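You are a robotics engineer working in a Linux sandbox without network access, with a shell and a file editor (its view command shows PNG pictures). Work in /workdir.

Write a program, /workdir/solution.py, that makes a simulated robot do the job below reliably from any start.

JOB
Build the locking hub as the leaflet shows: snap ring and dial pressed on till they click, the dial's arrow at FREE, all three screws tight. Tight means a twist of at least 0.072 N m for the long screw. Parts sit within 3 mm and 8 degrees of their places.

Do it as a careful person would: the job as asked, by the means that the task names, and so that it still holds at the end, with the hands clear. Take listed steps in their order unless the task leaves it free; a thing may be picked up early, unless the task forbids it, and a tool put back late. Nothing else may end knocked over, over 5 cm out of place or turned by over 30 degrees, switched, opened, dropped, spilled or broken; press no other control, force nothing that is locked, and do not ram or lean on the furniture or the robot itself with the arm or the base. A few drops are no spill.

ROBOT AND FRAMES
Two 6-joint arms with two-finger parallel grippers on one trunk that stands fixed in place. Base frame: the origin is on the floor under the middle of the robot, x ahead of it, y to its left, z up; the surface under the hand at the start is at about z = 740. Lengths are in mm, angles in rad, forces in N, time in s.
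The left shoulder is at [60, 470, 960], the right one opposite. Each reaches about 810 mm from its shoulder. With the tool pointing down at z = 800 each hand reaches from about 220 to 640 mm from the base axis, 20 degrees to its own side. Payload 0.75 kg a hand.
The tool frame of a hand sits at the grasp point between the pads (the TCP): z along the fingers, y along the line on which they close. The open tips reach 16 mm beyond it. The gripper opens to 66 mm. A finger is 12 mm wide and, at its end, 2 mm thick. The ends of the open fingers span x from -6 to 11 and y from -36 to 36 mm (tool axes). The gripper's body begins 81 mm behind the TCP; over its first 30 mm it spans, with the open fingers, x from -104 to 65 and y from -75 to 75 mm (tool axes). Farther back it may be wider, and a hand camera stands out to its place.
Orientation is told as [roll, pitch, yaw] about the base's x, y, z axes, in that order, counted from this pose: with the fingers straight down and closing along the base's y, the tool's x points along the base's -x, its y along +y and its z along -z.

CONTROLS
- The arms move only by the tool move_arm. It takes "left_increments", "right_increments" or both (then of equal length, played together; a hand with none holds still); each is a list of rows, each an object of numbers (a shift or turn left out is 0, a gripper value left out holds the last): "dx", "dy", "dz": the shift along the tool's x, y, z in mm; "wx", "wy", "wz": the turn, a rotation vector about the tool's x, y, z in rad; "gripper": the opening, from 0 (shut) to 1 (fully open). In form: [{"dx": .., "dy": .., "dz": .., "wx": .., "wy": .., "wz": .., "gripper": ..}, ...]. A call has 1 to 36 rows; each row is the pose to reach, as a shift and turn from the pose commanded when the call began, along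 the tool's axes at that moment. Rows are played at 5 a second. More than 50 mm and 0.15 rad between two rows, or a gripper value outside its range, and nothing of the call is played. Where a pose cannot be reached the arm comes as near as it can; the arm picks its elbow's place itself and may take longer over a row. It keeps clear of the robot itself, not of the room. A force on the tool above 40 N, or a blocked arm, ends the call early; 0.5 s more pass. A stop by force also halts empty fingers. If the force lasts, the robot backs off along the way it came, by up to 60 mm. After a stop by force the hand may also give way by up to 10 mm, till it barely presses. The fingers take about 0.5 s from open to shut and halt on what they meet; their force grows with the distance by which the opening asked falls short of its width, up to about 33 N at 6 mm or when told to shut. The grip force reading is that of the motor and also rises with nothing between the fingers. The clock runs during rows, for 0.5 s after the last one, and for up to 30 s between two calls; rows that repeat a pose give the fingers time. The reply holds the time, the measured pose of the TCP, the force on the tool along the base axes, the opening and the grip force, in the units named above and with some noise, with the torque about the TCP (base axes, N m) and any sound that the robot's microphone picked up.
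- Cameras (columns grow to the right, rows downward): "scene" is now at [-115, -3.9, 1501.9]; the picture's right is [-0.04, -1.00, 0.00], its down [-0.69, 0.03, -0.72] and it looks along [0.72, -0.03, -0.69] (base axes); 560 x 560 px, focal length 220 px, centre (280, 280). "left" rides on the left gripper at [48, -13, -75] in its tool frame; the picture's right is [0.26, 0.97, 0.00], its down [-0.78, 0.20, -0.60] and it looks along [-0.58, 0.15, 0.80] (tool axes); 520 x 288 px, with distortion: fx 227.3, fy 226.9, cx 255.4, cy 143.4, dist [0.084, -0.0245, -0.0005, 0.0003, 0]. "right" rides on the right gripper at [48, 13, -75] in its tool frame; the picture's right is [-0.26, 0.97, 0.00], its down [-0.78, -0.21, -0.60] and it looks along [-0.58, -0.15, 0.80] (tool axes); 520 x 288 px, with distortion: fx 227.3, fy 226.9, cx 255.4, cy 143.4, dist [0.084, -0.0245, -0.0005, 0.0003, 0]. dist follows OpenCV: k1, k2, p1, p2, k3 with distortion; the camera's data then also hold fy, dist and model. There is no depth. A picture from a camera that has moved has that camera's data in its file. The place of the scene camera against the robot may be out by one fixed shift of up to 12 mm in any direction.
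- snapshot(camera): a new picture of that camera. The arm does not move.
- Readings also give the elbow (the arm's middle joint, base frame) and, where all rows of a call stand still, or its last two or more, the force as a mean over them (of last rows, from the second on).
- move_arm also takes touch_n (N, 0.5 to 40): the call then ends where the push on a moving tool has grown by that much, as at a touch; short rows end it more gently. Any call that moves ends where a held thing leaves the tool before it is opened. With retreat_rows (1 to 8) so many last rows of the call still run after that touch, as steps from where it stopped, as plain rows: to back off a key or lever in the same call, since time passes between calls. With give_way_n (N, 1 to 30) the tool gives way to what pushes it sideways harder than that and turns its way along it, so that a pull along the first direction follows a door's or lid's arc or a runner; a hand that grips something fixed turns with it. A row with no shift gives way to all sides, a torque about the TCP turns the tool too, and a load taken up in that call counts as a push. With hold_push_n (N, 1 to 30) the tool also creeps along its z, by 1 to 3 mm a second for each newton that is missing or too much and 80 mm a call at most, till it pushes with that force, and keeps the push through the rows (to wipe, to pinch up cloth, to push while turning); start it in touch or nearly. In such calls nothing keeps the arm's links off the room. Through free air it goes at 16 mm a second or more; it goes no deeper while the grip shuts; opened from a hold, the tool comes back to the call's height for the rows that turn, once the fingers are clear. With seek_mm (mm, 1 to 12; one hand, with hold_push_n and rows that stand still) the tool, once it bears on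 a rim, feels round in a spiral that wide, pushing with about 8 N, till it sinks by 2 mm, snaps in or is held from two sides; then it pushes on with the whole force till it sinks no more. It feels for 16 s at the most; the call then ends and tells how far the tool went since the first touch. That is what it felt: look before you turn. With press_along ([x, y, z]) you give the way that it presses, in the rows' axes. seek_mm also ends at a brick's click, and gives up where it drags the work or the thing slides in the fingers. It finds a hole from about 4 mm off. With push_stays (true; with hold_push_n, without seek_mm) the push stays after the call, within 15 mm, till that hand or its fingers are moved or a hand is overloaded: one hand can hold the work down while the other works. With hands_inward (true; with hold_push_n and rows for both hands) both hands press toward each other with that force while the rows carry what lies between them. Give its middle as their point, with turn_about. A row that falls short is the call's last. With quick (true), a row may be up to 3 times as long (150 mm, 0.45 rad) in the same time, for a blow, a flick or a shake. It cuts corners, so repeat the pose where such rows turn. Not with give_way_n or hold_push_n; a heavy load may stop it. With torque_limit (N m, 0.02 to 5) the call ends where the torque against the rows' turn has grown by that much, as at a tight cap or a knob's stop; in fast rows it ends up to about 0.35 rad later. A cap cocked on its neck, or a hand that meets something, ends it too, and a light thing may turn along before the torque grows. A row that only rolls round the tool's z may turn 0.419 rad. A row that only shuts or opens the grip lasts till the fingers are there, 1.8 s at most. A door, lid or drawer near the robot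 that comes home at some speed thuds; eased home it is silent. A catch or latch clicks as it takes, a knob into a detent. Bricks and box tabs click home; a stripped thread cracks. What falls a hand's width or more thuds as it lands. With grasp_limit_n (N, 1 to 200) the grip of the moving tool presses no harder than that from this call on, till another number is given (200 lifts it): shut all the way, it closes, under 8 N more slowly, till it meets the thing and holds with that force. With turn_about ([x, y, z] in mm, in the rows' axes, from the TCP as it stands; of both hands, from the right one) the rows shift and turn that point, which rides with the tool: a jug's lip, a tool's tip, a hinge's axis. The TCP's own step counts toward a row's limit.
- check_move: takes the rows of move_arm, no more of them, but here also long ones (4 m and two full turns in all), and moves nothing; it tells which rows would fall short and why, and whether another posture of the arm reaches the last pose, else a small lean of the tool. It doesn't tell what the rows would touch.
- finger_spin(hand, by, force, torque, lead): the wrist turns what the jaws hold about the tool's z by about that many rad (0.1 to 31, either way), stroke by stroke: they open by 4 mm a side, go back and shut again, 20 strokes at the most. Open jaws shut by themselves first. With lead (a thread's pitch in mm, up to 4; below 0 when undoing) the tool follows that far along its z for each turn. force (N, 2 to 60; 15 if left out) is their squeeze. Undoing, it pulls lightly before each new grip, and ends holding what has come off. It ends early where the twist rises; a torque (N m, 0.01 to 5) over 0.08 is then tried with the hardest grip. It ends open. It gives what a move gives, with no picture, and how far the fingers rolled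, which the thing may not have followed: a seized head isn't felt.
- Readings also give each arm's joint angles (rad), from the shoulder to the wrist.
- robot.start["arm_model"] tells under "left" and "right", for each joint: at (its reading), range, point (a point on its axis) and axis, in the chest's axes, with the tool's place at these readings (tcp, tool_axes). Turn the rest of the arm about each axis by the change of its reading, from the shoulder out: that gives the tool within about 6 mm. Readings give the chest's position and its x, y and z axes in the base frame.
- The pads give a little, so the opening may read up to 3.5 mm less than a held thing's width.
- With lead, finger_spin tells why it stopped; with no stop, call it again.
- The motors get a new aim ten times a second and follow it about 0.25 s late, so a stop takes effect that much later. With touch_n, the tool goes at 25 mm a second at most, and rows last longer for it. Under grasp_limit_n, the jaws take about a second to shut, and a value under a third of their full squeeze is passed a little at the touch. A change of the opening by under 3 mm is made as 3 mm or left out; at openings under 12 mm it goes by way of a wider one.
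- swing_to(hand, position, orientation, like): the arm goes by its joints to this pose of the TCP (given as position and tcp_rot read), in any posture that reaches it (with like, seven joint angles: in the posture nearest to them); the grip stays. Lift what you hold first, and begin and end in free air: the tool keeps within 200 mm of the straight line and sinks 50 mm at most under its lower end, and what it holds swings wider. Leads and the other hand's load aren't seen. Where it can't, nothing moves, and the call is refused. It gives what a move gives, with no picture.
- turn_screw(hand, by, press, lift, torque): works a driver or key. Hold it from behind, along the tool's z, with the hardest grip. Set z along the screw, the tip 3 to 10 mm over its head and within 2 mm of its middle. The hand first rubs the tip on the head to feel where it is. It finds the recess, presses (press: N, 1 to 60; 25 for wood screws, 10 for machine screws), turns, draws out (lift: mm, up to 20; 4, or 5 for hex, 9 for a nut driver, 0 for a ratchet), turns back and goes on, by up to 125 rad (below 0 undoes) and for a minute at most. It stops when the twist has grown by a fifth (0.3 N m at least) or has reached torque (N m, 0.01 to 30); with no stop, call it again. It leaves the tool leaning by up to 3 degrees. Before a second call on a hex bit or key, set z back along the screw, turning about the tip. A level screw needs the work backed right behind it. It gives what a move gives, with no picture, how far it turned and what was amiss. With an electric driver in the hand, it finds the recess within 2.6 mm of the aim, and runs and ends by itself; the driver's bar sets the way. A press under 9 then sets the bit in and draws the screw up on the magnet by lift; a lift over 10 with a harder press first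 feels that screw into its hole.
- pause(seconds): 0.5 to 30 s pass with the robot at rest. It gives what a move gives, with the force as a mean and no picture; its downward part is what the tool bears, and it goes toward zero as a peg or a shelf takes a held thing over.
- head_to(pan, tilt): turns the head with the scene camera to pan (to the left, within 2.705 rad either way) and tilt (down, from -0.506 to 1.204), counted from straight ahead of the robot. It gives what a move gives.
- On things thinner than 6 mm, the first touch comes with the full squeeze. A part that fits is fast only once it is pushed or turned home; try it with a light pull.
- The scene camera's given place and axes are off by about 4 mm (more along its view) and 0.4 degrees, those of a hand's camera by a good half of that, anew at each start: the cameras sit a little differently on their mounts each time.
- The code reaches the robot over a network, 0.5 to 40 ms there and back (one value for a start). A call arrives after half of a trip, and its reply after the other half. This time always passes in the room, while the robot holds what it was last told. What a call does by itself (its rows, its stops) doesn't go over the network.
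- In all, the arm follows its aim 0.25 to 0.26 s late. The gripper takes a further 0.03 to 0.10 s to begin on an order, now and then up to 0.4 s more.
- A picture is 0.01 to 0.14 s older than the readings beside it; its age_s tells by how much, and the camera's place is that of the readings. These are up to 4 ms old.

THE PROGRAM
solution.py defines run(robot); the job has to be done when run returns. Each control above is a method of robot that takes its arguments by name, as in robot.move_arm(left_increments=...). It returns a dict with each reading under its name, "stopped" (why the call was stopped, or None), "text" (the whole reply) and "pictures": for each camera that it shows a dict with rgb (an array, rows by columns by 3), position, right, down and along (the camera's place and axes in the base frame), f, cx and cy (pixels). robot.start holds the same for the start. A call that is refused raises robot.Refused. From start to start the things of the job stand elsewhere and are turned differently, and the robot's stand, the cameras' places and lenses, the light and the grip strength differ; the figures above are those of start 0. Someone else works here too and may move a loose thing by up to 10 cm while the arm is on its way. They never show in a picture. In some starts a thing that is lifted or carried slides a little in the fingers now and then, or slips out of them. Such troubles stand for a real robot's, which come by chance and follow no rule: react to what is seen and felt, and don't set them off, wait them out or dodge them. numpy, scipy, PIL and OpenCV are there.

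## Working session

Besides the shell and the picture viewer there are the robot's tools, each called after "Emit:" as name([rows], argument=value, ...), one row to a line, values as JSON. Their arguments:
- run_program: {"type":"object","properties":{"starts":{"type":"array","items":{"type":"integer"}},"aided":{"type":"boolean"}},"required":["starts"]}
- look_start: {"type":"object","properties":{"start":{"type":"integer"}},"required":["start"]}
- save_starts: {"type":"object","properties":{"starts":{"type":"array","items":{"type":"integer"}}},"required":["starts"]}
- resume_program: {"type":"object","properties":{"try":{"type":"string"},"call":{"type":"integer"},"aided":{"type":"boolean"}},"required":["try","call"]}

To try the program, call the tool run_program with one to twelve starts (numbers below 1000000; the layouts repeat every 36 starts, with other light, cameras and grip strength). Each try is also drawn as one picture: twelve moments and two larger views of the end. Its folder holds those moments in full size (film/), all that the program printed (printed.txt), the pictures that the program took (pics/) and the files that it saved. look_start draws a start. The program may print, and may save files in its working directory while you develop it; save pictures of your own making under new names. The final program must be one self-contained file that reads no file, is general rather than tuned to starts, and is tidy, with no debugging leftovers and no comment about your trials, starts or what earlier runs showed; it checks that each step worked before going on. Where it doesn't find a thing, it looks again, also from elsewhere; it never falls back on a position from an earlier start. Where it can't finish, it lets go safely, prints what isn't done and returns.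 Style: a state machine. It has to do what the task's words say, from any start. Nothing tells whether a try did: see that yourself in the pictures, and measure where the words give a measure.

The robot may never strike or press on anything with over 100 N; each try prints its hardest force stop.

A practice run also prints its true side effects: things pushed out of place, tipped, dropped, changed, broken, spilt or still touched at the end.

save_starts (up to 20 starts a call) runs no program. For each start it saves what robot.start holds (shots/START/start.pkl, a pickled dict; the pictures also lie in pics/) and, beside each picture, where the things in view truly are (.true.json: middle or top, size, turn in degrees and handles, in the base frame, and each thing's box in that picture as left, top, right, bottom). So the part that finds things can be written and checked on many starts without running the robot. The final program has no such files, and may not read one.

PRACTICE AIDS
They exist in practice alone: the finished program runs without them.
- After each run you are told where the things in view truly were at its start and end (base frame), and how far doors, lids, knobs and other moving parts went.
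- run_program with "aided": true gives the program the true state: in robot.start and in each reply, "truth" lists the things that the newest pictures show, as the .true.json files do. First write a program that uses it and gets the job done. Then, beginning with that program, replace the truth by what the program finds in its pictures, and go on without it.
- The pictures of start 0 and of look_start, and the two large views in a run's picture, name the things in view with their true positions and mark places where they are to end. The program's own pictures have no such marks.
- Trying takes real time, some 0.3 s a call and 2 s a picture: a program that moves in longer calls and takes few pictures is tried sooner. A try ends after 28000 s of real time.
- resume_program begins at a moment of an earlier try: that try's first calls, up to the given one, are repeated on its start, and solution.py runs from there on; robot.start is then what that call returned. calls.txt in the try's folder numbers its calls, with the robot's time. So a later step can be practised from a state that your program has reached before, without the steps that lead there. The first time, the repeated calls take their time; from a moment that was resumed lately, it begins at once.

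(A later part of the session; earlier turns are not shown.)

```bash
cd /workdir && cat src/e_shapes.py; cat tmp/x24.py; cat tmp/x25.py; cat b.sh
```

```text
# ---------------------------------------------------------------- the parts of the hub
#
# A part's frame lies in the middle of its underside, with its axes as the base's once it is fitted.
# The base's frame lies in the middle of the flange's top.

FLANGE = 770.0
BOLT_CIRCLE = 37.5
SCREW_PLACES = [polar(BOLT_CIRCLE, np.radians(a)) for a in (0, 130, -130)]
PIN_PLACES = [polar(BOLT_CIRCLE, np.radians(a)) for a in (45, -45)]
ARROW = [(1.55, -12.2), (1.55, 7.7), (4.5, 7.7), (0, 20.1), (-4.5, 7.7), (-1.55, 7.7), (-1.55, -12.2), (1.55, -12.2)]


def holes(radius, z, places):
    return [circle(radius, z, LIGHT, place, hole=True) for place in places]


def tabs(inner, outer, half, z, tone, hole=False):
    """The outline of two lugs or keyways, to the left and to the right."""
    corners = np.array([(half, inner), (half, outer), (-half, outer), (-half, inner)])
    return [rim(side * corners, z, tone, 1.0, hole) for side in (1, -1)]


def between_tabs(edges):
    return edges[abs(edges[:, 0]) > 5.5]


def ring(outer, inner, height, tone, bevel):
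    return Shape(walls=[Wall(polygon(outer), 0, height, tone, bevel),
                        Wall(polygon(inner), 0, height, tone + 0.5 * LIGHT, bevel, brow=LIGHT, hole=True)],
                 tubes=[tube(outer - 1, 0.5, height - 0.5, inner + 0.8)])


BASE = Shape([*holes(2.45, 0, SCREW_PLACES), *holes(4.05, 0, PIN_PLACES), circle(6.75, 33.1, ANY),
              *[circle(5.1, -18.2, LIGHT, corner) for corner in rectangle(46.35, 58.4)[:4]]],
             [Wall(rectangle(58.6, 70.75), -29, -22, DARK, 0.4, step=4.0),
              Wall(polygon(48.05), -22, 0, ANY, 0.0, foot=False, brow=ANY)],
             [tube(47.0, -22, -0.5), tube(9.5, 0, 24), tube(7.5, 0, 32)])
PIN = Shape(walls=[Wall(polygon(3.95, n=28), 0, 26, DARK, 0.7)], tubes=[tube(3.3, 0.8, 25.2)])
WASHER = ring(19.0, 11.5, 4, YELLOW, 0.35)
GEAR = Shape([rim([polar(11.65, k * np.pi / 3 + np.pi / 6)[:2] for k in range(7)], 20, LIGHT, 1.5, hole=True)],
             [Wall(polygon(18.65), 0, 20, DARK, 0.5)], [tube(17.5, 0.6, 19.4, 12.5)])
SNAP_RING = ring(14.0, 8.45, 6, YELLOW, 0.3)
SPRING = Shape(walls=[Wall(polygon(24.35), 0.5, 26, BLUE, 0.0), Wall(polygon(20.4), 0.5, 26, BLUE, 0.0, hole=True)],
               tubes=[tube(23.5, 1, 25, 21.5)])
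BODY = Shape([circle(44.9, 34, LIGHT), between_tabs(circle(30.1, 34, LIGHT, hole=True)), *holes(2.95, 34, SCREW_PLACES),
              *holes(3.95, 34, PIN_PLACES), *tabs(31.5, 35.05, 3.95, 34, LIGHT, hole=True)],
             [Wall(polygon(45.05), 0, 34, ANY, 0.5, top=False)], [tube(44.2, 0.6, 33.5, 30.8)])
CLUTCH = Shape(walls=[Wall(polygon(29.5), 0.8, 14, YELLOW, 0.0),
                      *[Wall(rectangle(3.6, 2.9, (0, y)), 0.8, 14, YELLOW, 0.0, step=1.5) for y in (-30.9, 30.9)]],
               tubes=[tube(28.9, 1.2, 13.6, 18), *[tube(2.8, 1.2, 13.6, centre=(0, y)) for y in (-30.5, 30.5)]])
CAM = Shape([circle(7.0, 25.6, ANY)],
            [Wall(polygon(27.0), 5.6, 14.3, LIGHT), Wall(polygon(6.9), 14.3, 25.6, ANY, foot=False, top=False)],
            [tube(26.3, 6.1, 13.8), tube(6.3, 13, 25.1)])
COVER = Shape([circle(7.5, 20, ANY, hole=True), *holes(2.95, 20, SCREW_PLACES), circle(3.0, 20, GREEN, (0, 30.7)),
               circle(3.0, 20, RED, (0, -30.7))],
              [Wall(polygon(45.0), 0.6, 20, DARK, 0.05, brow=ANY)], [tube(44.2, 1.0, 19.5, 8.0)])
SCREW = Shape([circle(2.75, 64, LIGHT, hole=True)],
              [Wall(polygon(4.55, n=30), 60.5, 64, ANY, 0.65, step=1.0), Wall(polygon(2.5), 0, 60, ANY, top=False, step=3.0)],
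              [tube(3.85, 60.7, 63.3)])
DIAL = Shape([rim(ARROW, 25, LIGHT, 1.3)],
             [Wall(polygon(26.5), 1.0, 8, RED), Wall(rectangle(6.15, 21.75), 8, 25, RED, 0.4, foot=False)],
             [tube(25.7, 1.5, 7.5), *[tube(5.7, 7, 24.3, centre=(0, y)) for y in np.linspace(-15.5, 15.5, 9)]])

DRIVER = Shape(walls=[Wall(polygon(2.95), 4, 43.5, ANY, foot=False, top=False),
                      Wall(rounded_square(13.1, 3.0), 43.5, 47.5, YELLOW, 0.8, top=False),
                      Wall(rounded_square(12.1, 3.0), 55.1, 57.6, 0.5 * DARK - YELLOW, 0.0, top=False),
                      Wall(rounded_square(16.3), 66.3, 88, DARK, foot=False, top=False),
                      Wall(rounded_square(16.3), 88, 90.1, YELLOW, 0.0, top=False),
                      Wall(rounded_square(15.6), 90.9, 93, YELLOW, 0.0, foot=False)],
               tubes=[tube(11.2, 44, 66), tube(15.1, 66, 90.5), tube(2.3, 4, 43)])
BOARD = Shape(holes(4.2, 18, [(-35.4, 69.6), (35.4, 69.6)]), [Wall(rectangle(75.5, 100.8), 0, 12, YELLOW, step=12.0)])
HOLDER = Shape(walls=[Wall(rectangle(30, 69.3), 0, 12, YELLOW, step=4.0),
                      Wall(rectangle(14, 59), 12, 51, YELLOW, foot=False, brow=LIGHT, step=4.0)],
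               tubes=[tube(13, 12, 50, centre=(0, y)) for y in np.linspace(-46, 46, 9)])


class Part(Thing):
    """A loose part, how it is gripped, and where it goes. Its pose is where it was last seen.

    period: the turn after which it looks the same (0 if round). span: its width between the fingers.
    aside: how far from its axis the fingers close. low: how far above its underside the fingertips end.
    avoid: how far the fingers must keep round from its lugs or keyways. steep: the most lean that it is lifted with.
    mate: the shape that it is aimed by. nose: how far above its underside it meets that.
    play, sway: how far off its mate's axis, and how far tilted, it may be when it is lowered.
    entry, free, seat: how high over the flange it meets its mate, is let go, and is at home.
    push: the most force that it is lowered with. force: the most that it is pressed home with, if it has to be.
    cross: how the recess of a screw, or the driver's bit, was seen to be turned.
    """

    def __init__(self, name, shape, radius, height, span, low, entry, free, seat, period=0.0, aside=0.0, avoid=0.0,
                 steep=1.0, place=(0, 0), mate=BASE, nose=0.0, play=1.7, sway=0.12, squeeze=200.0, spare=7.0, push=3.0,
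                 force=0.0):
        super().__init__(shape, None)
        self.name, self.radius, self.height, self.period, self.mate = name, radius, height, period, mate
        self.span, self.low, self.aside, self.avoid, self.steep, self.squeeze = span, low, aside, avoid, steep, squeeze
        self.entry, self.free, self.seat, self.play, self.push, self.force = entry, free, seat, play, push, force
        self.opening, self.lowest, self.nose, self.sway = min(span + 2 * spare, OPENING), low, pose(UP * nose), sway
        self.home, self.rod = pose([place[0], place[1], seat]), height > 3 * radius
        self.pressed, self.dropped, self.coaxed, self.leads, self.doubted, self.cross = False, False, 0, [], [], None

    def hull(self, T):
        return apply(T, [polar(self.radius, a, z) for a in np.arange(12) * np.pi / 6 for z in (0, self.height)])

    def leans(self, T):
        return not self.rod and tilt_of(T) > 0.1

    def attitudes(self):
        """The axes that it may have at rest: standing, and, if it is a thin rod, lying."""
        turns = np.arange(12 if self.shape is PIN else 24) * np.pi / 12
        return [[np.eye(3)], [rot_z(turn) @ rot_y(np.pi / 2) for turn in turns]][:1 + (self.radius < 10)]

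    def laid(self, R, place):
        """Its pose when it rests with these axes, with its middle over a place."""
        hull = self.hull(pose(R=R))
        return pose(place - np.r_[hull.mean(0)[:2], hull[:, 2].min()], R)


class Screw(Part):
    """owed: the turning that the fingers still have to give it. tries: how often the driver has been set on it."""

    def __init__(self, place):
        super().__init__("long screw", SCREW, 4.6, 64, 9.2, 57.5, 54, 4, -6, place=place, mate=COVER, push=6.0)
        self.owed, self.tries, self.tight = 14 * np.pi, 0, False

    def prospect(self, first, sweep):
        """The odds that a driver which sweeps clockwise from this turn takes hold and gets the screw tight."""
        idle = (first - self.cross + np.linspace(-0.18, 0.12, 7)) % (np.pi / 2)
        return np.clip((sweep - idle) / 0.85, 0, 1).mean()


def list_parts():
    """The parts in the leaflet's order."""
    return [*[Part("dowel pin", PIN, 4, 26, 8, 15, 0, -8, -11, place=place, play=1.8, push=13.0, force=30.0)
              for place in PIN_PLACES],
            Part("bronze thrust washer", WASHER, 19, 4, 38, -2.5, 24, 5, 0, sway=0.3),
            Part("drive gear", GEAR, 19, 20, 38, 8, 33, 6, 4, period=np.pi / 3, push=6.0),
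            Part("snap ring", SNAP_RING, 14, 6, 28, -0.5, 33, 27.5, 25, sway=0.3, force=36.0),
            Part("return spring", SPRING, 24.5, 26, 49, 15, 26, 2, 0, play=4.0, squeeze=12.0),
            Part("hub body", BODY, 45, 34, 15, 22, 15, 5, 0, period=2 * np.pi, aside=37.2, avoid=0.45),
            Part("clutch ring", CLUTCH, 33.5, 14, 59, 7.5, 34, 28.5, 26, period=np.pi, avoid=0.45),
            Part("nylon cam", CAM, 27, 26, 14, 16, 40, 36, 35),
            Part("hub cover", COVER, 45, 20, 40.5, 13, 49, 49, 34, period=2 * np.pi, aside=25.0, steep=0.36, spare=3.0,
                 mate=CAM, nose=17.0, play=0.9, sway=0.25),
            *map(Screw, SCREW_PLACES),
            Part("hub dial", DIAL, 26.5, 25, 53, 2.5, 61, 57, 54, period=2 * np.pi, mate=CAM, spare=6.0, force=36.0)]


def make_driver():
    return Part("stubby screwdriver", DRIVER, 18, 95, 34, 72, 60, 59.5, 56, period=np.pi / 2)
def run(robot):
    w = Job(Rec(robot))
    drive(w, w.prepare, None, most=14, limit=9000)
def run(robot):
    w = Job(Rec(robot))
    def stop(w, state):
        if w.floors and len(w.parts) == 14: w.parts = w.parts[2:5:2]; w.parts[1].seat = 4; w.parts[1].home[2, 3] = 4; w.parts[1].free = 8
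        if w.floors and state == w.judge and not hasattr(w, 'cx'): w.cx = 1; w.part.pose = w.part.pose @ pose([1, 0, 24]); w.coax(); w.part.pose = w.goal(w.part, 0, w.move.turn)
        return len(w.fitted) == 1
    drive(w, w.prepare, stop, most=3, limit=1200)
#!/bin/bash
# dev build: ./b.sh tmp/xN.py
cd /workdir; cat src/*.py tmp/dev.py "$@" > solution.py; python3 -m py_compile solution.py && echo built
```

```bash
cd /workdir && cat src/h_work.py
```

```text
# ---------------------------------------------------------------- the bench

OFFSET_DOUBT = np.array([0.03, 0.015, 0.02, 0.035, 0.04, 0.035, 8.0, 8.0, 5.0])
SIGHTING_DOUBT = [0.25, 0.25, 0.3, 0.003, 0.003, 0.002]
SURE, SEEN, FAINT, UNSEEN = 0.72, 0.55, 0.44, 0.33
ROOM = 22.0
TRUNK = block(np.eye(4), 886.0, half=(166, 800))
TABLE_TOP = block(pose([500, 0, 0]), TABLE, half=(900, 900))
HEAD_ROOM = block(pose([500, 0, 0]), 840.0, half=(900, 900))
FINGER_GAP = 17.0
OVER_COVER = 56.0
DRIVER_TIP = 0.05
SHOVE_STEP, SHOVE_GAP = 4.0, 8.0


def keep_turn(part, T, like):
    """Of the poses in which a part looks just as at T, the one that is turned most like another."""
    turn = yaw_of(inv(T) @ like)
    return T @ pose(R=rot_z(turn - wrap(turn, part.period) if part.period else turn))


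class Hold:
    """A part in a hand, with its pose in the tool's frame."""

    def __init__(self, part, pose, width):
        self.part, self.pose, self.width = part, pose, width

    def nose(self):
        return (self.pose @ self.part.nose)[:3, 3]


class Move:
    """How a part is taken next, and where to: to a place on the table, or, with none, to the hub at some turn."""

    def __init__(self, worth, arm, grip, turn=0.0, place=None, dragged=False):
        self.worth, self.arm, self.grip, self.turn, self.place, self.dragged = worth, arm, grip, turn, place, dragged
        self.axes = None


NO_MOVE = Move(-9.0, None, None)


def best_move(moves):
    return max(moves, key=lambda move: move.worth, default=NO_MOVE)


class Bench:
    """What is known of the bench and of the arms' errors, and the ways that the hands can take over it."""

    def __init__(self, robot):
        left, right = self.arms = [Arm(robot, "left"), Arm(robot, "right")]
        left.partner, right.partner = right, left
        self.parts, self.driver, self.fitted = list_parts(), make_driver(), []
        self.base, self.sightings = Thing(BASE, None), []
        self.floors, self.holders, self.tall = [], {}, [HEAD_ROOM]
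        self.tabletop, self.margin = None, None
        self.setbacks, self.chance = 0, np.random.default_rng(0)

    def loose(self):
        return [part for part in (*self.parts, self.driver) if part not in self.fitted]

    def whim(self, shape=()):
        """Something to add to the worth of choices, so that after a setback another one gets its turn."""
        return self.chance.normal(0, min(0.06 * self.setbacks, 0.25), shape)

    # -- room

    def outline(self, part, shrink=0.0):
        hull = part.hull(part.pose)
        middle = hull.mean(0)
        if lying(part.pose):
            along = rot_z(np.arctan2(part.pose[1, 2], part.pose[0, 2]))
            return block(pose(middle, along), hull[:, 2].max(), half=(part.height / 2, part.radius))
        return block(pose(middle), hull[:, 2].max() - shrink, np.hypot(*(hull - middle)[:, :2].T).max() - shrink)

    def surroundings(self, without=None):
        """All that the hands have to keep clear of, but for the hub."""
        loose = [part for part in self.loose() if part is not without and part.pose is not None]
        return [TABLE_TOP, TRUNK, *self.floors, *self.holders.values(), *self.tall, *map(self.outline, loose)]

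    def hub(self, shrink=0.0):
        """The hub as far as it is built."""
        if self.base.pose is None:
            return []
        T = self.base.pose
        return [block(T, FLANGE - 18, half=(59, 71)), block(T, FLANGE - shrink, 48), block(T, FLANGE + 33 - shrink, 9),
                *[self.outline(part, shrink) for part in self.fitted]]

    def blocks(self, without=None):
        return self.surroundings(without) + self.hub()

    def grounds(self):
        """What a part could rest on."""
        plate = block(self.base.pose, FLANGE - 22, half=(59, 71))
        return np.array([TABLE_TOP, *self.floors, plate, block(self.base.pose, FLANGE, 48)])

    def grounded(self, part):
        """A part's pose, moved onto what it rests on if it was measured a little over or under that."""
        hull, grounds = part.hull(part.pose), self.grounds()
        lowest = hull[hull[:, 2].argmin()]
        place = lowest if part.leans(part.pose) else hull.mean(0)
        rises = grounds[gaps(np.r_[place[:2], TABLE - 1], grounds) < 0, 6] - lowest[2]
        rise = min(rises[rises > rises.max() - 7], key=abs)
        return shifted(part.pose, UP * rise) if -7 < rise < 10 and part is not self.driver else part.pose

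    def routes(self, arm, T, opening):
        """Paths to a pose: those with room enough, from the lowest on, and at last the roomiest."""
        points, blocks = bulk(arm, opening or 0.0), self.blocks(arm.held and arm.held.part)

        def room(poses):
            return np.minimum(clearance(poses, points, blocks), apart(poses, points, arm.partner) - 10.0).min()

        tight, routes = min(ROOM, room(np.array([arm.tool, T])) + 5.0), []
        for detour, levels in (([], (0, *range(810, 1021, 30))), ([arm.rest], (0, 900, 990))):
            for level in levels:
                stops = [arm.raised(arm.tool, level), *detour, arm.raised(T, level)]
                across = [q for a, b in zip(stops, stops[1:]) for q in arm.joint_path(arm.joints(a), arm.joints(b))]
                path = arm.line_path(arm.tool, stops[0], 25.0) + across + arm.line_path(stops[-1], T, 20.0)
                routes.append((min(room(np.array([arm.true_pose(q) for q in across])), ROOM if level or detour else tight), path))
                if routes[-1][0] >= ROOM:
                    yield path
                    if level > 880:
                        break
        yield max(routes, key=lambda route: route[0])[1]

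    def travel(self, arm, goals, opening=None):
        """Takes a hand, over everything on the way, to a pose or to the first of some poses that it can get to."""
        blocks, first = self.blocks(arm.held and arm.held.part), None
        if not len(goals):
            raise Trouble("there is no room for the hand")
        for T in np.reshape(goals, (-1, 4, 4))[:10]:
            narrow = arm.held or clearance(T, bulk(arm, opening or 0.0), blocks) < ROOM - 5.0
            near = arm.raised(T, T[2, 3] + 20.0) if narrow else T
            paths = self.routes(arm, near, opening)
            first = first or (T, narrow, next(self.routes(arm, near, opening)))
            path = next(filter(arm.can_follow, paths), None)
            if path:
                break
        else:
            T, narrow, path = first
            say('  NO CHECKED WAY')
        stopped = arm.follow(path, opening)
        if stopped == OUT_OF_REACH or narrow and not stopped:
            stopped = norm(arm.miss(T, PINCH)) > 60.0 or arm.line(T, 8.0)
        if stopped and (stopped != OUT_OF_REACH or norm(arm.miss(T, PINCH)) > 12.0):
            raise Trouble("the hand was stopped on its way")
        return T

    def park(self, arm):
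        self.travel(arm, arm.rest)

    def use(self, arm):
        """Clears the other hand out of this one's way."""
        other = arm.partner
        if other.tool[1, 3] * -other.sign < 370 or other.tool[2, 3] < 940:
            self.park(other)

    # -- the hub, and the arms' errors

    def landmarks(self):
        """What the hub is known by in a picture, and the rest of it."""
        marks = [part for part in self.fitted if part.shape in (BODY, CLUTCH, CAM, COVER)]
        return [self.base, *marks], [part for part in self.fitted if part not in marks]

    def locate(self, arm, picture, q, span, sigmas, hiding=()):
        """Finds the hub in a picture taken with joints q, and takes that into the estimate of the arms' errors."""
        marks, rest = self.landmarks()
        doubts = {picture: doubt(sigmas, picture, self.base.pose)}
        found = peaks(BASE, picture, [self.base.pose], span, 4, self.fitted)
        starts = [self.base.pose @ inv(T) @ picture.pose for T in found]
        fit = max((Fit(marks, [picture], doubts, (8, 5, 3, 2), {picture: start}, hiding=[*rest, *hiding])
                   for start in starts), key=Fit.score)
        say('  hub', arm.side, 'pic', picture.index, 'score %.2f' % fit.score(), untwist(inv(self.base.pose) @ picture.pose @ inv(fit.poses[picture]) @ self.base.pose) * DEG)
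        note(fit)
        if fit.score() < SEEN:
            return None
        picture.pose = fit.poses[picture]
        covariance = 0.3 * fit.covariance(picture) + doubt(SIGHTING_DOUBT, picture, self.base.pose)
        self.sightings.append((arm, q, inv(picture.pose) @ self.base.pose, np.linalg.inv(np.linalg.cholesky(covariance))))
        return picture.pose

    def calibrate(self, base_doubt=1e-3):
        """Finds the arms' errors, and the base's place if that is in doubt, from all sightings of the hub."""
        base = np.r_[self.base.pose[:2, 3], yaw_of(self.base.pose)]
        scale, believed = np.r_[OFFSET_DOUBT, OFFSET_DOUBT, base_doubt * np.array([1, 1, 0.01])], np.r_[np.zeros(18), base]

        def misses(x):
            self.base.pose = pose([x[18], x[19], FLANGE], rot_z(x[20]))
            for arm, offsets in zip(self.arms, (x[:9], x[9:18])):
                arm.offsets, arm.trim = offsets, np.eye(4)
            world = inv(self.base.pose)
            return np.concatenate([(x - believed) / scale] + [weight @ untwist(seen @ world @ arm.true_pose(q) @ arm.mount)
                                                              for arm, q, seen, weight in self.sightings])

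        start = np.r_[self.arms[0].offsets, self.arms[1].offsets, base]
        left = misses(least_squares(misses, start, x_scale=scale, loss="soft_l1", f_scale=2.0, max_nfev=12).x)
        say('  calibrated', len(self.sightings), 'rms %.2f' % np.sqrt((left[21:] ** 2).mean()), *[arm.offsets * np.r_[[100] * 6, 1, 1, 1] for arm in self.arms], self.base.pose[:2, 3])
        for arm in self.arms:
            arm.set_trim(np.eye(4))

    # -- plans

    def free_spots(self, part, dragged):
        """Free places on the table that a part can be carried or dragged to: the roomiest near a few handy points."""
        grid, blocks = self.tabletop, self.blocks(part)[1:]
        room = np.minimum(gaps(grid, blocks).min(1), self.margin - 25.0) - part.radius
        wishes = self.base.pose[:3, 3] * [1, 0, 1] + [[-150, y, 0] for y in (0, 90, -90, 220, -220, 380, -380)]
        merits = [np.minimum(room, 45) - 0.3 * np.linalg.norm(grid - wish, axis=1) - 1e6 * (room < 14) for wish in wishes]
        if dragged:
            way = part.pose[:3, 3] + np.linspace(0, 1, 24)[:, None, None] * (grid - part.pose[:3, 3])
            rooms = gaps(way, blocks).min(2) - part.radius
            barred = (rooms.min(0) < np.minimum(rooms[0] - 1.0, 7.0)) | (room < 10)
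            merits = [np.minimum(room, 25) - np.linalg.norm(grid - arm.shoulder, axis=1) - 1e6 * barred
                      - cost * np.linalg.norm(grid - part.pose[:3, 3], axis=1) for arm in self.arms for cost in (0.2, 0.5, 0.7)]
        return [pose(grid[k]) for k in sorted({int(merit.argmax()) for merit in merits if merit.max() > -1e5})]

    def comfort(self, part, poses, lift, opening):
        """For each arm, how comfortable these poses are for the hand that takes a part."""
        outside, hub = self.surroundings(part), self.hub(1.5)
        return np.array([ease(arm, poses, lift, hand_points(opening), outside, hub) for arm in self.arms])

    def route(self, part):
        """The first move of the best way to bring a part home: at once, or set down once or twice on the way."""
        grips, worth, lifts = all_grips(part)

        def turned(E):
            return np.array([np.roll(E, -k, 1) for k in range(len(HEADINGS))])

        def both(A, B, allowed=lifts):
            return np.where((np.minimum(A, B) >= 0) & allowed, np.minimum(A, B) + 0.15 * np.maximum(A, B) + worth, -9)

        def best(value, step=1, spot=None, dragged=False):
            value = value + self.whim(value.shape) / 2 + self.whim((2, 1, 1))
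            k, side, heading, j = np.unravel_index(value.argmax(), value.shape)
            place = None if spot is None else spot @ TURNS[k]
            return Move(value.max(), self.arms[side], grips[heading, j], HEADINGS[k * step], place, dragged)

        here = self.comfort(part, part.pose @ grips, self.lift(part) + 5, part.opening)
        here = np.minimum(here, np.maximum(here - 1.2 * abs((part.pose @ grips)[..., 2, 1]), 0))
        step = max(1, round(part.period / HEADINGS[1]))
        homes = turned(self.comfort(part, self.goal(part, part.free) @ grips, part.entry - part.free + 25, part.span + 4))[::step]
        moves = [best(both(here, homes), step)]
        if moves[0].worth < 1.5 and part.shape is not SCREW:
            slides = not lifts.all() and part.pose[2, 3] < TABLE + 4
            spots = [(spot, dragged) for dragged in (False, True)[:1 + slides] for spot in self.free_spots(part, dragged)]
            tables = [turned(self.comfort(part, spot @ grips, 30, part.opening)) for spot, _ in spots]
            last = [both(E, homes.max(0)).max((1, 2, 3)) for E in tables]
            slight = (abs(wrap(HEADINGS - yaw_of(part.pose))) < 0.6)[:, None, None, None]
            for (spot, dragged), E, end in zip(spots, tables, last):
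                first = both(here, E, slight if dragged else lifts)
                further = [(E, end), max(zip(tables, last), key=lambda pair: pair[1].max())]
                later = np.array([max(np.minimum(both(A, B).max((1, 2, 3)), e).max() for B, e in further) for A in E])
                toil = dragged * norm((spot - part.pose)[:2, 3]) / 1000
                for cost, onward in ((0.35 + toil, end[:, None, None, None]), (0.7 + toil, later[:, None, None, None])):
                    moves.append(best(np.minimum(first, onward) + 0.1 * (first + onward - 4) - cost, 1, spot, dragged))
        return best_move(moves)

    def raising(self, part, T):
        """The first move for a rod that lies at T: slantwise to the hub or to stand on the table, or else to lie handier."""
        grips, moves = lying_grips(part, T), []
        slantwise = grips[:, 2, 2] < -0.48

        def comfort(places, lift=30.0):
            return self.comfort(part, places[:, None] @ grips, lift, part.opening)

        def low(places):
            E = comfort(places)
            return E + 0.7 * (E >= 0)

        release = part.free + max(part.low - min(map(tips_height, grips[slantwise])), 0)
        homes = np.where(slantwise, comfort(self.goal(part, release) @ TURNS, part.entry - release + 25), -1)
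        here, options = low(T[None]), [(0.0, [None] * len(TURNS), homes)]
        for spot in self.free_spots(part, False):
            places = np.array([part.laid(turn[:3, :3] @ T[:3, :3], spot[:3, 3]) for turn in TURNS])
            onward = np.minimum(low(places), homes.max(1, keepdims=True)).max((0, 2))
            options.append((0.7, places, np.minimum(low(places), onward[:, None])))
            if part.shape is PIN:
                options.append((0.4, spot @ TURNS, np.where(slantwise, comfort(spot @ TURNS), -1)))
        for cost, places, E in options:
            value = np.where(np.minimum(here, E) >= 0, np.minimum(here, E) + 0.15 * (here + E - 4), -9) - cost
            value += 0.6 * -grips[:, 2, 2] * slantwise + self.whim(value.shape) / 2
            side, k, j = np.unravel_index(value.argmax(), value.shape)
            moves.append(Move(value.max(), self.arms[side], grips[j], HEADINGS[k], places[k]))
        return best_move(moves)

    def shove_along(self, part, way):
        """The longest and handiest push along a direction that the shut fingertips can give a part."""
        middle, points, others = part.hull(part.pose).mean(0), hand_points(0.0), self.blocks(part)
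        steps, moves = np.outer(np.arange(-part.radius - 45, 60, SHOVE_STEP), way), []
        rooms = gaps(middle + steps[steps @ way > 0], others[1:]).min(1) - part.radius
        most = np.append(rooms < min(rooms[0] - 2.0, 6.0), True).argmax()
        for arm, turn, lean in product(self.arms, np.arange(-0.6, 0.61, 0.15), LEANS[1::2] if most > 6 else []):
            T = pinch_pose(middle + UP * 0.2 * part.height, arm.azimuth(middle) + turn, lean)
            poses = shifted(np.tile(T, (len(steps), 1, 1)), steps)
            poses = poses[max((clearance(poses, points, [self.outline(part)]) < 6.0).argmax() - 1, 0):][:most]
            comfort = ease(arm, poses, 20, points, others, self.hub())
            count = np.append(comfort < 0, True).argmax()
            if count > 6:
                moves.append(Move(count / 10 + comfort[:count].mean() - 0.3 * lean, arm, inv(part.pose) @ poses[0],
                                  place=shifted(part.pose, way * (SHOVE_STEP * (count - 1) - SHOVE_GAP))))
        return best_move(moves)

    def shoving(self, part):
        """For a part that no hand can take: the push that leaves it best placed."""
        start, moves = part.pose, [self.shove_along(part, polar(1.0, angle)) for angle in HEADINGS[::2]]
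        for move in moves:
            if move.arm:
                part.pose, remoteness = move.place, min(norm(move.place[:3, 3] - arm.shoulder) for arm in self.arms)
                move.worth, part.pose = max(self.route(part).worth, -0.8) + 0.1 * move.worth + 1 - remoteness / 500, start
        return best_move(moves)

    def way_down(self, arm, grip):
        """The handiest place at which the held part can be stood on the table with this grip."""
        part, moves = arm.held.part, []
        for spot in self.free_spots(part, False):
            comfort = ease(arm, spot @ TURNS @ grip, 30, hand_points(part.opening), self.surroundings(), self.hub())
            moves.append(Move(comfort.max() + self.whim(), arm, grip, 0.0, spot @ TURNS[comfort.argmax()]))
        return best_move(moves)

    def finger_stroke(self, screw):
        """The hand and the poses with which the fingers turn a screw farthest in one stroke."""
        T = self.goal(screw, OVER_COVER - screw.low)
        points, blocks = hand_points(FINGER_GAP), self.surroundings()
        strokes = [(arm, lean, longest_arc(arm, swing(arm, T, grip_pose(screw, 0, lean)), points, blocks, 4.0))
                   for arm in self.arms for lean in LEANS[2:]]
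        arm, _, poses = max(strokes, key=lambda stroke: min(SWING_STEP * len(stroke[2]), 2.0) - stroke[1] + self.whim())
        say('  stroke', arm.side, 'lean', _, 'span', round(np.degrees(SWING_STEP * len(poses))))
        return arm, poses[max(len(poses) // 2 - 18, 0):][:36]

    def driver_grip(self, screws):
        """The grip on the driver with which it is likeliest to get these screws tight."""
        driver, blocks, moves = self.driver, self.surroundings(self.driver), []
        for arm in self.arms:
            for lean in np.arange(0.3, 1.16, 0.05):
                grips = np.array([grip_pose(driver, heading, lean) for heading in HEADINGS])
                comfort = ease(arm, driver.pose @ grips, 50, hand_points(driver.opening), blocks, self.hub())
                arcs = [longest_arc(arm, swing(arm, self.goal(screw, driver.entry), grips[0], DRIVER_TIP),
                                    hand_points(driver.span), blocks) for screw in screws]
                for grip, value in zip(grips[comfort > 0], comfort[comfort > 0]):
                    odds = [screw.prospect(yaw_of(arc[0] @ inv(grip)), SWING_STEP * len(arc))
                            for screw, arc in zip(screws, arcs) if len(arc)]
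                    worth = sum(odds) + max(odds, default=0) + 0.2 * min(value, 1.4) - 0.3 * lean
                    moves.append(Move(worth + self.whim() / 6, arm, grip))
        return best_move(moves)

    def driver_arc(self, arm):
        """The tool's poses with which the held driver can sweep clockwise on its screw, and the driver's turn at each."""
        poses = swing(arm, self.goal(self.driver, self.driver.entry), inv(arm.held.pose), DRIVER_TIP)
        poses = longest_arc(arm, poses, hand_points(arm.width), self.surroundings())
        return poses, np.array([yaw_of(T @ arm.held.pose) for T in poses])

    def lift(self, part):
        """How far a part must rise to be clear of what it stands in or on."""
        blocks = np.array(self.blocks(part))
        under = gaps(np.r_[part.pose[:2, 3], TABLE - 1], blocks) < 0
        return max(20.0, blocks[under, 6].max() + 8.0 - part.pose[2, 3])

    def goal(self, part, height, turn=0.0):
        """The pose of a part that is lined up with its mate, at a height over the flange."""
        mate = next((other for other in self.fitted if other.shape is part.mate), self.base)
        frame = self.base.pose if mate is self.base else mate.pose @ inv(mate.home)
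        place = apply(frame, [*part.home[:2, 3], part.entry])
        return pose([place[0], place[1], FLANGE + height], rot_z(yaw_of(self.base.pose) + turn))

    def vantage(self, arm, part, R):
        """Poses with about these axes from which the hand's camera sees a part a little from the side, the best first."""
        blocks, clutter, hull = self.blocks(), Clutter(self.blocks(part)), part.hull(part.pose)
        P = np.vstack([hull[1::2], 0.3 * hull[::2] + 0.7 * hull[1::2], 0.7 * hull[::2] + 0.3 * hull[1::2]])
        top, views = apply(part.pose, [0, 0, (0.5 if lying(part.pose) else 0.8) * part.height]), []
        for turn, nod, side, ahead in product((0, 0.5, -0.5), (0, 0.3, 0.55), (45, -45), (0, 14)):
            axes = rot_z(turn) @ R @ rot_y(nod)
            T = watch_pose(arm, axes, top + axes @ [-ahead, side, 0], 135 + part.radius, blocks)
            seen = np.mean([arm.sees(T, P + shift) for shift in 5 * np.vstack([np.eye(3), -np.eye(3)])], 0)
            seen = (seen * ~clutter.hides(P, apply(T, arm.mount[:3, 3]))).mean()
            views.append((abs(turn) + 0.8 * nod + T[2, 3] / 100 - 4 * seen - 0.1 * min(arm.slack(T), 0) + 3 * self.whim(), T))
        return ranked(views)

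    def views_down(self, arm, point):
        """Poses from which a hand's camera looks down on a point from close by, each with how far it is from plumb."""
        points, blocks, views = hand_points(OPENING), self.blocks(), []
        for heading, lean, ahead in product(HEADINGS[::2], np.arange(-1.0, 0.5, 0.1), (-18, 0, 18)):
            R, sight = tool_axes(heading, lean), np.array([ahead, 0.0, 38.0]) - arm.mount[:3, 3]
            T = pose(point - R @ (arm.mount[:3, 3] + sight), R)
            views.append((np.arccos(-unit(sight) @ R[2]) + 0.001 * abs(ahead) + self.whim() / 3, T))
        return [(cost, T) for cost, T in views if arm.slack(T) > 4 and clearance(T, points, blocks) > 8]

    def posts(self, arm, target, unlike=None):
        """Where the other hand can watch this one at work on a point, the best first; maybe unlike a camera's place."""
        eye, points, blocks = arm.partner, hand_points(OPENING)[::2, :3], self.blocks(arm.held and arm.held.part)
        hand = apply(arm.tool, points)
        hand, spindle, posts = np.vstack([hand, hand + UP * 50, hand - UP * 25]), [self.hub()[2]], []
        off_centre = norm((target - self.base.pose[:3, 3])[:2]) > 8
        for distance in (200, 225, 250, 300):
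            for turn, lean, T in viewpoints(eye, (target + self.base.pose[:3, 3]) / 2, distance, blocks):
                room, ray = cdist(apply(T, points), hand).min(), unit(apply(T, eye.mount[:3, 3]) - target)
                crosswise = abs(unit(ray[:2]) @ arm.tool[:2, 1])
                hidden = off_centre and gaps(target + ray * np.arange(15, 60, 5)[:, None], spindle).min() < 8
                worth = min(room, 62) / 10 + 2 * crosswise - 2 * hidden - 2 * abs(lean - 0.45) - 0.4 * abs(turn) - distance / 80
                if unlike is not None:
                    worth += 8 * min(norm(ray - unit(unlike - target)), 0.7)
                posts.append((3 * self.whim() - worth, T))
        return ranked(posts)
```

```bash
cd /workdir && cat tmp/dev.py; cat tr.sh d.sh; cat tmp/sub.py
```

```text
import pickle as _pk, time as _time, os, copy
np.set_printoptions(precision=2, suppress=True, linewidth=220)
DEG = np.array([1, 1, 1, 57.3, 57.3, 57.3])
class Rec:
    """dev wrapper: counts calls, keeps replies"""
    def __init__(s, robot, n=0):
        s._r = robot; s.n = n; s.start = robot.start; s.Refused = robot.Refused; s.truth = robot.start.get('truth') or []; s.t = 0; s.last = None
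        global REC; REC = s
    def __getattr__(s, name):
        if name.startswith('_'): raise AttributeError(name)
        f = getattr(s._r, name)
        def call(**kw):
            r = f(**kw); s.n += 1; s.last = r; s.t = r.get('t', s.t)
            if r.get('truth'): s.truth = r['truth']
            if r.get('stopped'): say('  [%d] STOPPED: %s' % (s.n, r['stopped'][:150]))
            elif name != 'snapshot' and extra(r).strip() and 'every row' not in r['text']: say('  [%d] TEXT: %s' % (s.n, extra(r)[:160]))
            return r
        return call
def extra(r):
    skip = ('t:', 'left_', 'right_', 'chest', 'head pan', 'right joints', 'left joints', 'stops so far')
    return ' | '.join(l for l in r['text'].split('\n') if not l.startswith(skip))
_out = open('dbg.txt', 'w'); _t0 = _time.time()
def say(*a):
    print(*a, file=_out); _out.flush()
PICS = []
_look = Arm.look
def look(self, *others):
    p = _look(self, *others); r = REC.last
    p.index = len(PICS); PICS.append(0)
    with open('pics.pkl', 'ab') as f:
        _pk.dump(dict(side=self.side, pic=r['pictures'][self.side], place=p.pose.copy(), tool=self.tool.copy(), q=self.q.copy(), width=self.width,
                      truth=r.get('truth'), call=REC.n, mount=self.mount.copy(), blocked=np.packbits(p.blocked)), f)
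    return p
Arm.look = look
def shape_name(sh): return next((k for k, v in globals().items() if v is sh), None)
def note(fit):
    with open('fits2.pkl', 'ab') as f:
        for p in fit.poses:
            if isinstance(p, Picture):
                shown = {t for (q, t) in fit.matches if q is p}
                _pk.dump((p.index, fit.poses[p], [(shape_name(t.shape), T, t in shown) for t, T in fit.poses.items() if not isinstance(t, Picture)]), f)
def note_pose(p, shape, T):
    with open('fits2.pkl', 'ab') as f: _pk.dump((p.index, p.pose, [(shape_name(shape), T, True)]), f)
_follow = Arm.follow
def follow(self, path, opening=None, free=True, **o):
    q0 = self.q.copy(); r = _follow(self, path, opening, free, **o)
    with open('moves.pkl', 'ab') as f:
        _pk.dump(dict(side=self.side, q0=q0, goal=path[-1], q=self.q.copy(), way=self.way.copy(), n=len(path), free=free, stop=r, force=self.force, call=REC.n,
                      err=self.tool[:3, 3] - self.true_pose(path[-1])[:3, 3], cmd=self.command.copy()), f)
    return r
Arm.follow = follow
def tpose(t):
    return pose([*t['centre'][:2], t['foot_top_z'][0]], rot_z(np.radians(t['yaw']) + np.pi / 2))
def truth_of(w, part, T):
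    ts = sorted([t for t in REC.truth if t['name'] == part.name], key=lambda t: norm(np.array(t['centre'][:2]) - T[:2, 3]))[:1]
    return ' '.join('TRUE %d %d z%d..%d yaw %d tilt %d' % (*t['centre'][:2], *t['foot_top_z'], t['yaw'] + 90, t['tilt']) for t in ts)
class _P(_pk.Pickler):
    def persistent_id(s, o):
        if isinstance(o, Rec): return ('rec',)
        if isinstance(o, Shape) and shape_name(o): return ('g', shape_name(o))
        if isinstance(o, type) and globals().get(o.__name__) is o and o.__module__ == Job.__module__: return ('g', o.__name__)
class _U(_pk.Unpickler):
    def persistent_load(s, i): return REC if i[0] == 'rec' else globals()[i[1]]
def mark_point(w, tag):
    with open('ck_%s.pkl' % tag, 'wb') as f: _P(f).dump((REC.n, w))
    say('== %s call %d t %.0f real %.0f' % (tag, REC.n, REC.t, _time.time() - _t0))
def restore(robot, path):
    Rec(robot); n, w = _U(open(path, 'rb')).load(); REC.n = n
    w.arms[0].partner, w.arms[1].partner = w.arms[::-1]
    for p, q in zip(w.parts, list_parts() if len(w.parts) == 14 else []): p.__dict__.update({k: v for k, v in q.__dict__.items() if k not in ('pose', 'mate', 'owed', 'untried', 'tight', 'pressed', 'low')})
    return w
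def drive(w, state, stop=None, most=12, limit=9000):
    import traceback
    n = 0
    while state and not (stop and stop(w, state)):
        try: state = state()
        except (Trouble, REC.Refused, np.linalg.LinAlgError) as t:
            say('TROUBLE', type(t).__name__, t, 'in', state.__name__, 'setbacks', w.setbacks, 't', round(REC.t)); n += 1; w.setbacks += 1
            if not isinstance(t, Trouble): say(traceback.format_exc()[-900:])
            state = w.recover if w.setbacks < PATIENCE + 8 else None
            if n > most: print('too many troubles'); break
        except Exception:
            say('CRASH', traceback.format_exc()[-1500:]); print('crash'); break
        if _time.time() - _t0 > limit: print('out of time'); break
    say('END t %.0f real %.0f fitted %d tight %d troubles %d' % (REC.t, _time.time() - _t0, len(w.fitted), 3 - len(w.slack_screws()), n))
    print('fitted %d troubles %d' % (len(w.fitted), n))
#!/bin/bash
# tr.sh run : troubles per start
for d in runs/$1_start*; do echo "## ${d##*start}: $(awk '/^== c/{c=$2} /^TROUBLE|JUDGE not|^SHOVE|^CRASH/{s=$0; sub(/TROUBLE Trouble (the )?/,"",s); sub(/ setbacks.*/,"",s); sub(/ *JUDGE not seated */,"J",s); gsub(/ +/," ",s); if(c!=l){printf "<%s> ",c; l=c}; printf "%s; ",substr(s,1,60)} /^END/{print $0}' $d/dbg.txt)"; done
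#!/bin/bash
# d.sh run_start 'from-pattern' nlines [width]
awk -v p="$2" '$0~p{f=1} f{print}' runs/$1/dbg.txt | grep -v "calibrated\|  hub \|push \|poke \|approach\|stroke\| expected\|fixtures\|fall short" | cut -c1-${4:-200} | head -${3:-30}
def sub(p, old, new):
    p='/workdir/src/'+p if '/' not in p else p
    s=open(p).read(); assert s.count(old)==1, (p, old, s.count(old)); open(p,'w').write(s.replace(old,new))
```

```bash
cd /workdir && grep -n "dropped\|pressed" src/*.py | cut -c1-190; ./tr.sh 055 | cut -c1-900
```

```text
src/e_shapes.py:88:    push: the most force that it is lowered with. force: the most that it is pressed home with, if it has to be.
src/e_shapes.py:101:        self.pressed, self.dropped, self.coaxed, self.leads, self.doubted, self.cross = False, False, 0, [], [], None
src/i_survey.py:215:        on_hub = part.dropped and hull[:, 2].min() > FLANGE - 3
src/i_survey.py:275:            if part.dropped and best_of(found)[0] < SURE:
src/k_job.py:356:        part.pressed, part.coaxed, arm.heard, self.attempt = False, 0, False, self.move
src/k_job.py:416:        if seated and (part.pressed or not part.force):
src/k_job.py:459:        part.pressed = arm.heard or part.shape is PIN or self.setbacks > 3
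src/k_job.py:606:                    self.part.pose, self.part.dropped, arm.held = place if over_hub else None, True, None
## 37: <c0> J[-0.4 -0.1 1.4 -0.2 2.8 -0. ]; <c1> J[ 0.1 -0.4 4.8 1.7 -2.6 -0. ]; J[-0.3 -0.4 3.5 2.2 -3.2 0. ]; <c3> hand was stopped on its way in insert; drive gear is not where it was in close_in; <c4> J[ 0.5 -0.2 2.1 -1.3 -3.3 -0. ]; <c7> hand did not come up freely in pick; <c10> J[ 0.2 -0.2 12. 1.3 -0.2 0. ]; hand did not come up freely in pick; no hand can take the long screw in shove; no hand can take the long screw in shove; fingers missed the long screw in pick; long screw is not where it was in close_in; two views of the long screw do not agree in close_in; long screw is not where it was in close_in; long screw is not where it was in close_in; no hand can take the long screw in shove; long screw is not where it was in close_in; long screw is not where it was in close_in; long screw is not where it was in close_in; END t 1932 real 2729 fitted 10 tight 0 troubles 15
## 39: <c0> J[ 0.1 0.3 7.8 0.1 -0.1 -0. ]; <c1> J[ 0.6 0.6 5.4 -1.1 -0.8 -0. ]; <c4> J[ 0.3 0.1 1.9 -2.7 0.7 -0. ]; <c10> two views of the long screw do not agree in close_in; <c13> fingers do not get hold of the screw in run_down; <c13ttt> J[ 0.8 -1.2 2.8 0.5 0.2 -2. ]; END t 2356 real 5876 fitted 14 tight 3 troubles 2
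## 40: <c0> J[ 0.6 0.1 3.8 1. 1.3 -0. ]; <c1> J[ 0.3 -0.3 5.3 0.4 -4.9 -0. ]; <c4> J[ 0.4 0.1 2.2 -1.1 -3.7 -0. ]; <c9> SHOVE hub cover left worth 0.56 [626.46 3.88 740.11] [632.02; hub cover is not where it was in close_in; hub cover is not where it was in close_in; hub cover is not where it was in close_in; <c13> fingers do not get hold of the screw in run_down; fingers do not get hold of the screw in run_down; fingers do not get hold of the screw in run_down; fingers do not get hold of the screw in run_down; <c13ttt> J[ 0.1 -0.4 3.8 0.2 -0.4 2.5]; END t 2894 real 5354 fitted 14 tight 3 troubles 7
## 41: <c0> J[-1.2 -0.1 5. -0.2 -2.5 0. ]; <c1> J[-0.4 0.3 3.8 2.2 0. -0. ]; <c4> J[-0. 0.2 2.2 0.4 -0. 0. ]; <c9> hub cover is not where it was in close_in; <c10> fingers missed the long screw in pick; <c13> fingers do not get hold of the screw in run_down; fingers do not get hold of the screw in run_down; fingers do not get hold of the screw in run_down; fingers do not get hold of the screw in run_down; <c13ttt> J[ 0.1 -0.3 4.1 -0.5 -0.2 1.4]; END t 2635 real 6077 fitted 14 tight 3 troubles 6
## 42: <c0> J[ 0.3 0. 2.6 1.9 -0.8 0. ]; <c1> J[ 0.3 -0.2 2. 0.1 0.1 0. ]; <c4> J[-0. 0.2 1.4 -1.4 -1.5 -0. ]; <c7> clutch ring is not where it was in close_in; <c12> J[-0.7 -0.3 9. 0.2 -0.5 -0. ]; two views of the long screw do not agree in close_in; <c13> fingers do not get hold of the screw in run_down; fingers do not get hold of the screw in run_down; hand did not come up freely in tighten; hand was stopped on its way in stow; hand was stopped on its way in stow; hand was stopped on its way in stow; hand was stopped on its way in stow; hand was stopped on its way in close_in; hand was stopped on its way in close_in; hand was stopped on its way in close_in; hand was stopped on its way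 in finish; hand was stopped on its way in finish; hand was stopped on its way in finish; END t 2452 real 5945 fitted 13 tight 0 troubles 15
## 43: <c0> J[ 0.8 -0.1 5.2 -0.4 2.6 -0. ]; <c1> J[ 0.3 -0.1 7.5 0.4 -0.1 -0. ]; J[ 1.2 0.4 3.7 -3.5 -1.4 0. ]; J[ 1. 0.2 3.4 -3. -0.1 0. ]; J[ 0.8 0. 3.2 -3.4 0.4 0. ]; J[ 0.6 0.1 3.2 -3.1 0.7 0. ]; J[-1.1 0.2 3.5 -3.2 4.7 -0. ]; J[ 0.6 0.1 3.2 -2.5 0.9 -0. ]; <c4> J[-0.1 0.3 1.4 3.9 1.2 0. ]; <c6> J[ 0.5 -0.6 7.8 3.8 -9. 1.9]; <c13tt> hand was stopped on its way in close_in; fingers do not get hold of the screw in run_down; END t 3360 real 6786 fitted 13 tight 2 troubles 2
## 45: <c0> J[ 0.2 -0. 5.4 1.8 3.3 0. ]; <c1> J[ 1.1 0.4 7.9 1. -2.5 -0. ]; <c4> J[ 0.3 0.1 2.2 -1.1 0.2 0. ]; <c9> hub cover is not where it was in close_in; hand was stopped on its way in set_down; <c13> fingers do not get hold of the screw in run_down; fingers do not get hold of the screw in run_down; <c13ttt> J[ 0.2 -1.3 3.9 -0.7 -2.7 3.9]; END t 2801 real 7796 fitted 14 tight 3 troubles 4
## 46: <c0> J[-0.1 -0. 4.2 1.8 1.8 -0. ]; <c1> J[-0.3 0.2 6.4 0.4 1.9 0. ]; <c4> J[-0.2 -0.3 1.9 0.8 -1.6 0. ]; <c9> two views of the hub cover do not agree in close_in; two views of the hub cover do not agree in close_in; two views of the hub cover do not agree in close_in; hub cover is not where it was in close_in; <c13t> stubby screwdriver does not go in in tighten; hand met something on its way down in tighten; hand was stopped on its way in stow; stubby screwdriver is not where it was in close_in; END t 3155 real 7741 fitted 13 tight 1 troubles 8
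## 50: <c0> J[ 0.3 -0.6 6.3 4.9 2.9 -0. ]; <c1> J[-0.3 0.1 5.5 1.5 0.9 -0. ]; <c4> J[ 0. -0.2 2.7 -3.2 1.8 0. ]; <c9> hub cover is not where it was in close_in; hub cover does not go in in insert; <c13ttt> J[ 0.3 -0.3 4.1 0. -0.6 1. ]; END t 2918 real 6930 fitted 14 tight 3 troubles 2
## 53: <c0> J[ 0.2 -0.4 5.1 0.1 -0.5 0. ]; <c1> J[ 0.8 -0.4 5.2 -0.4 2.1 -0. ]; <c4> J[ 0.4 -0.3 2.7 -4.6 -0. -0. ]; <c9> hub cover is not where it was in close_in; <c10> two views of the long screw do not agree in close_in; <c13ttt> J[-1. 0.1 3.6 -0.2 0.3 -1.1]; END t 2055 real 4438 fitted 14 tight 3 troubles 2
## 72: <c0> J[ 0.9 -0.5 6.4 -5.7 0.5 -0. ]; <c1> J[ 0.1 -0.1 2.4 0.7 0.8 0. ]; <c4> J[ 0.1 -0.6 2.4 -0. 0.6 -0. ]; <c13> fingers do not get hold of the screw in run_down; <c13tt> fingers do not get hold of the screw in run_down; <c13ttt> J[ 0.2 -0.9 4.2 -0.5 -0.7 1.3]; END t 2277 real 5049 fitted 14 tight 3 troubles 2
## 74: <c0> J[0.5 0.2 4.9 0.3 1.8 0. ]; <c1> SHOVE dowel pin right worth 2.38 [395.44 94.54 748.01] [391.; dowel pin is not where it was in close_in; no hand can take the dowel pin in shove; two views of the dowel pin do not agree in close_in; no hand can take the dowel pin in shove; fingers missed the dowel pin in pick; J[ 0.3 0.3 3.9 -0. -0.2 -0. ]; <c4> J[-0.5 0.2 3.8 0.3 2. -0. ]; <c13ttt> hub dial is not where it was in close_in; J[-0.1 -0.8 3.9 -0.3 -0.9 -4.8]; END t 2716 real 4979 fitted 14 tight 3 troubles 6
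```

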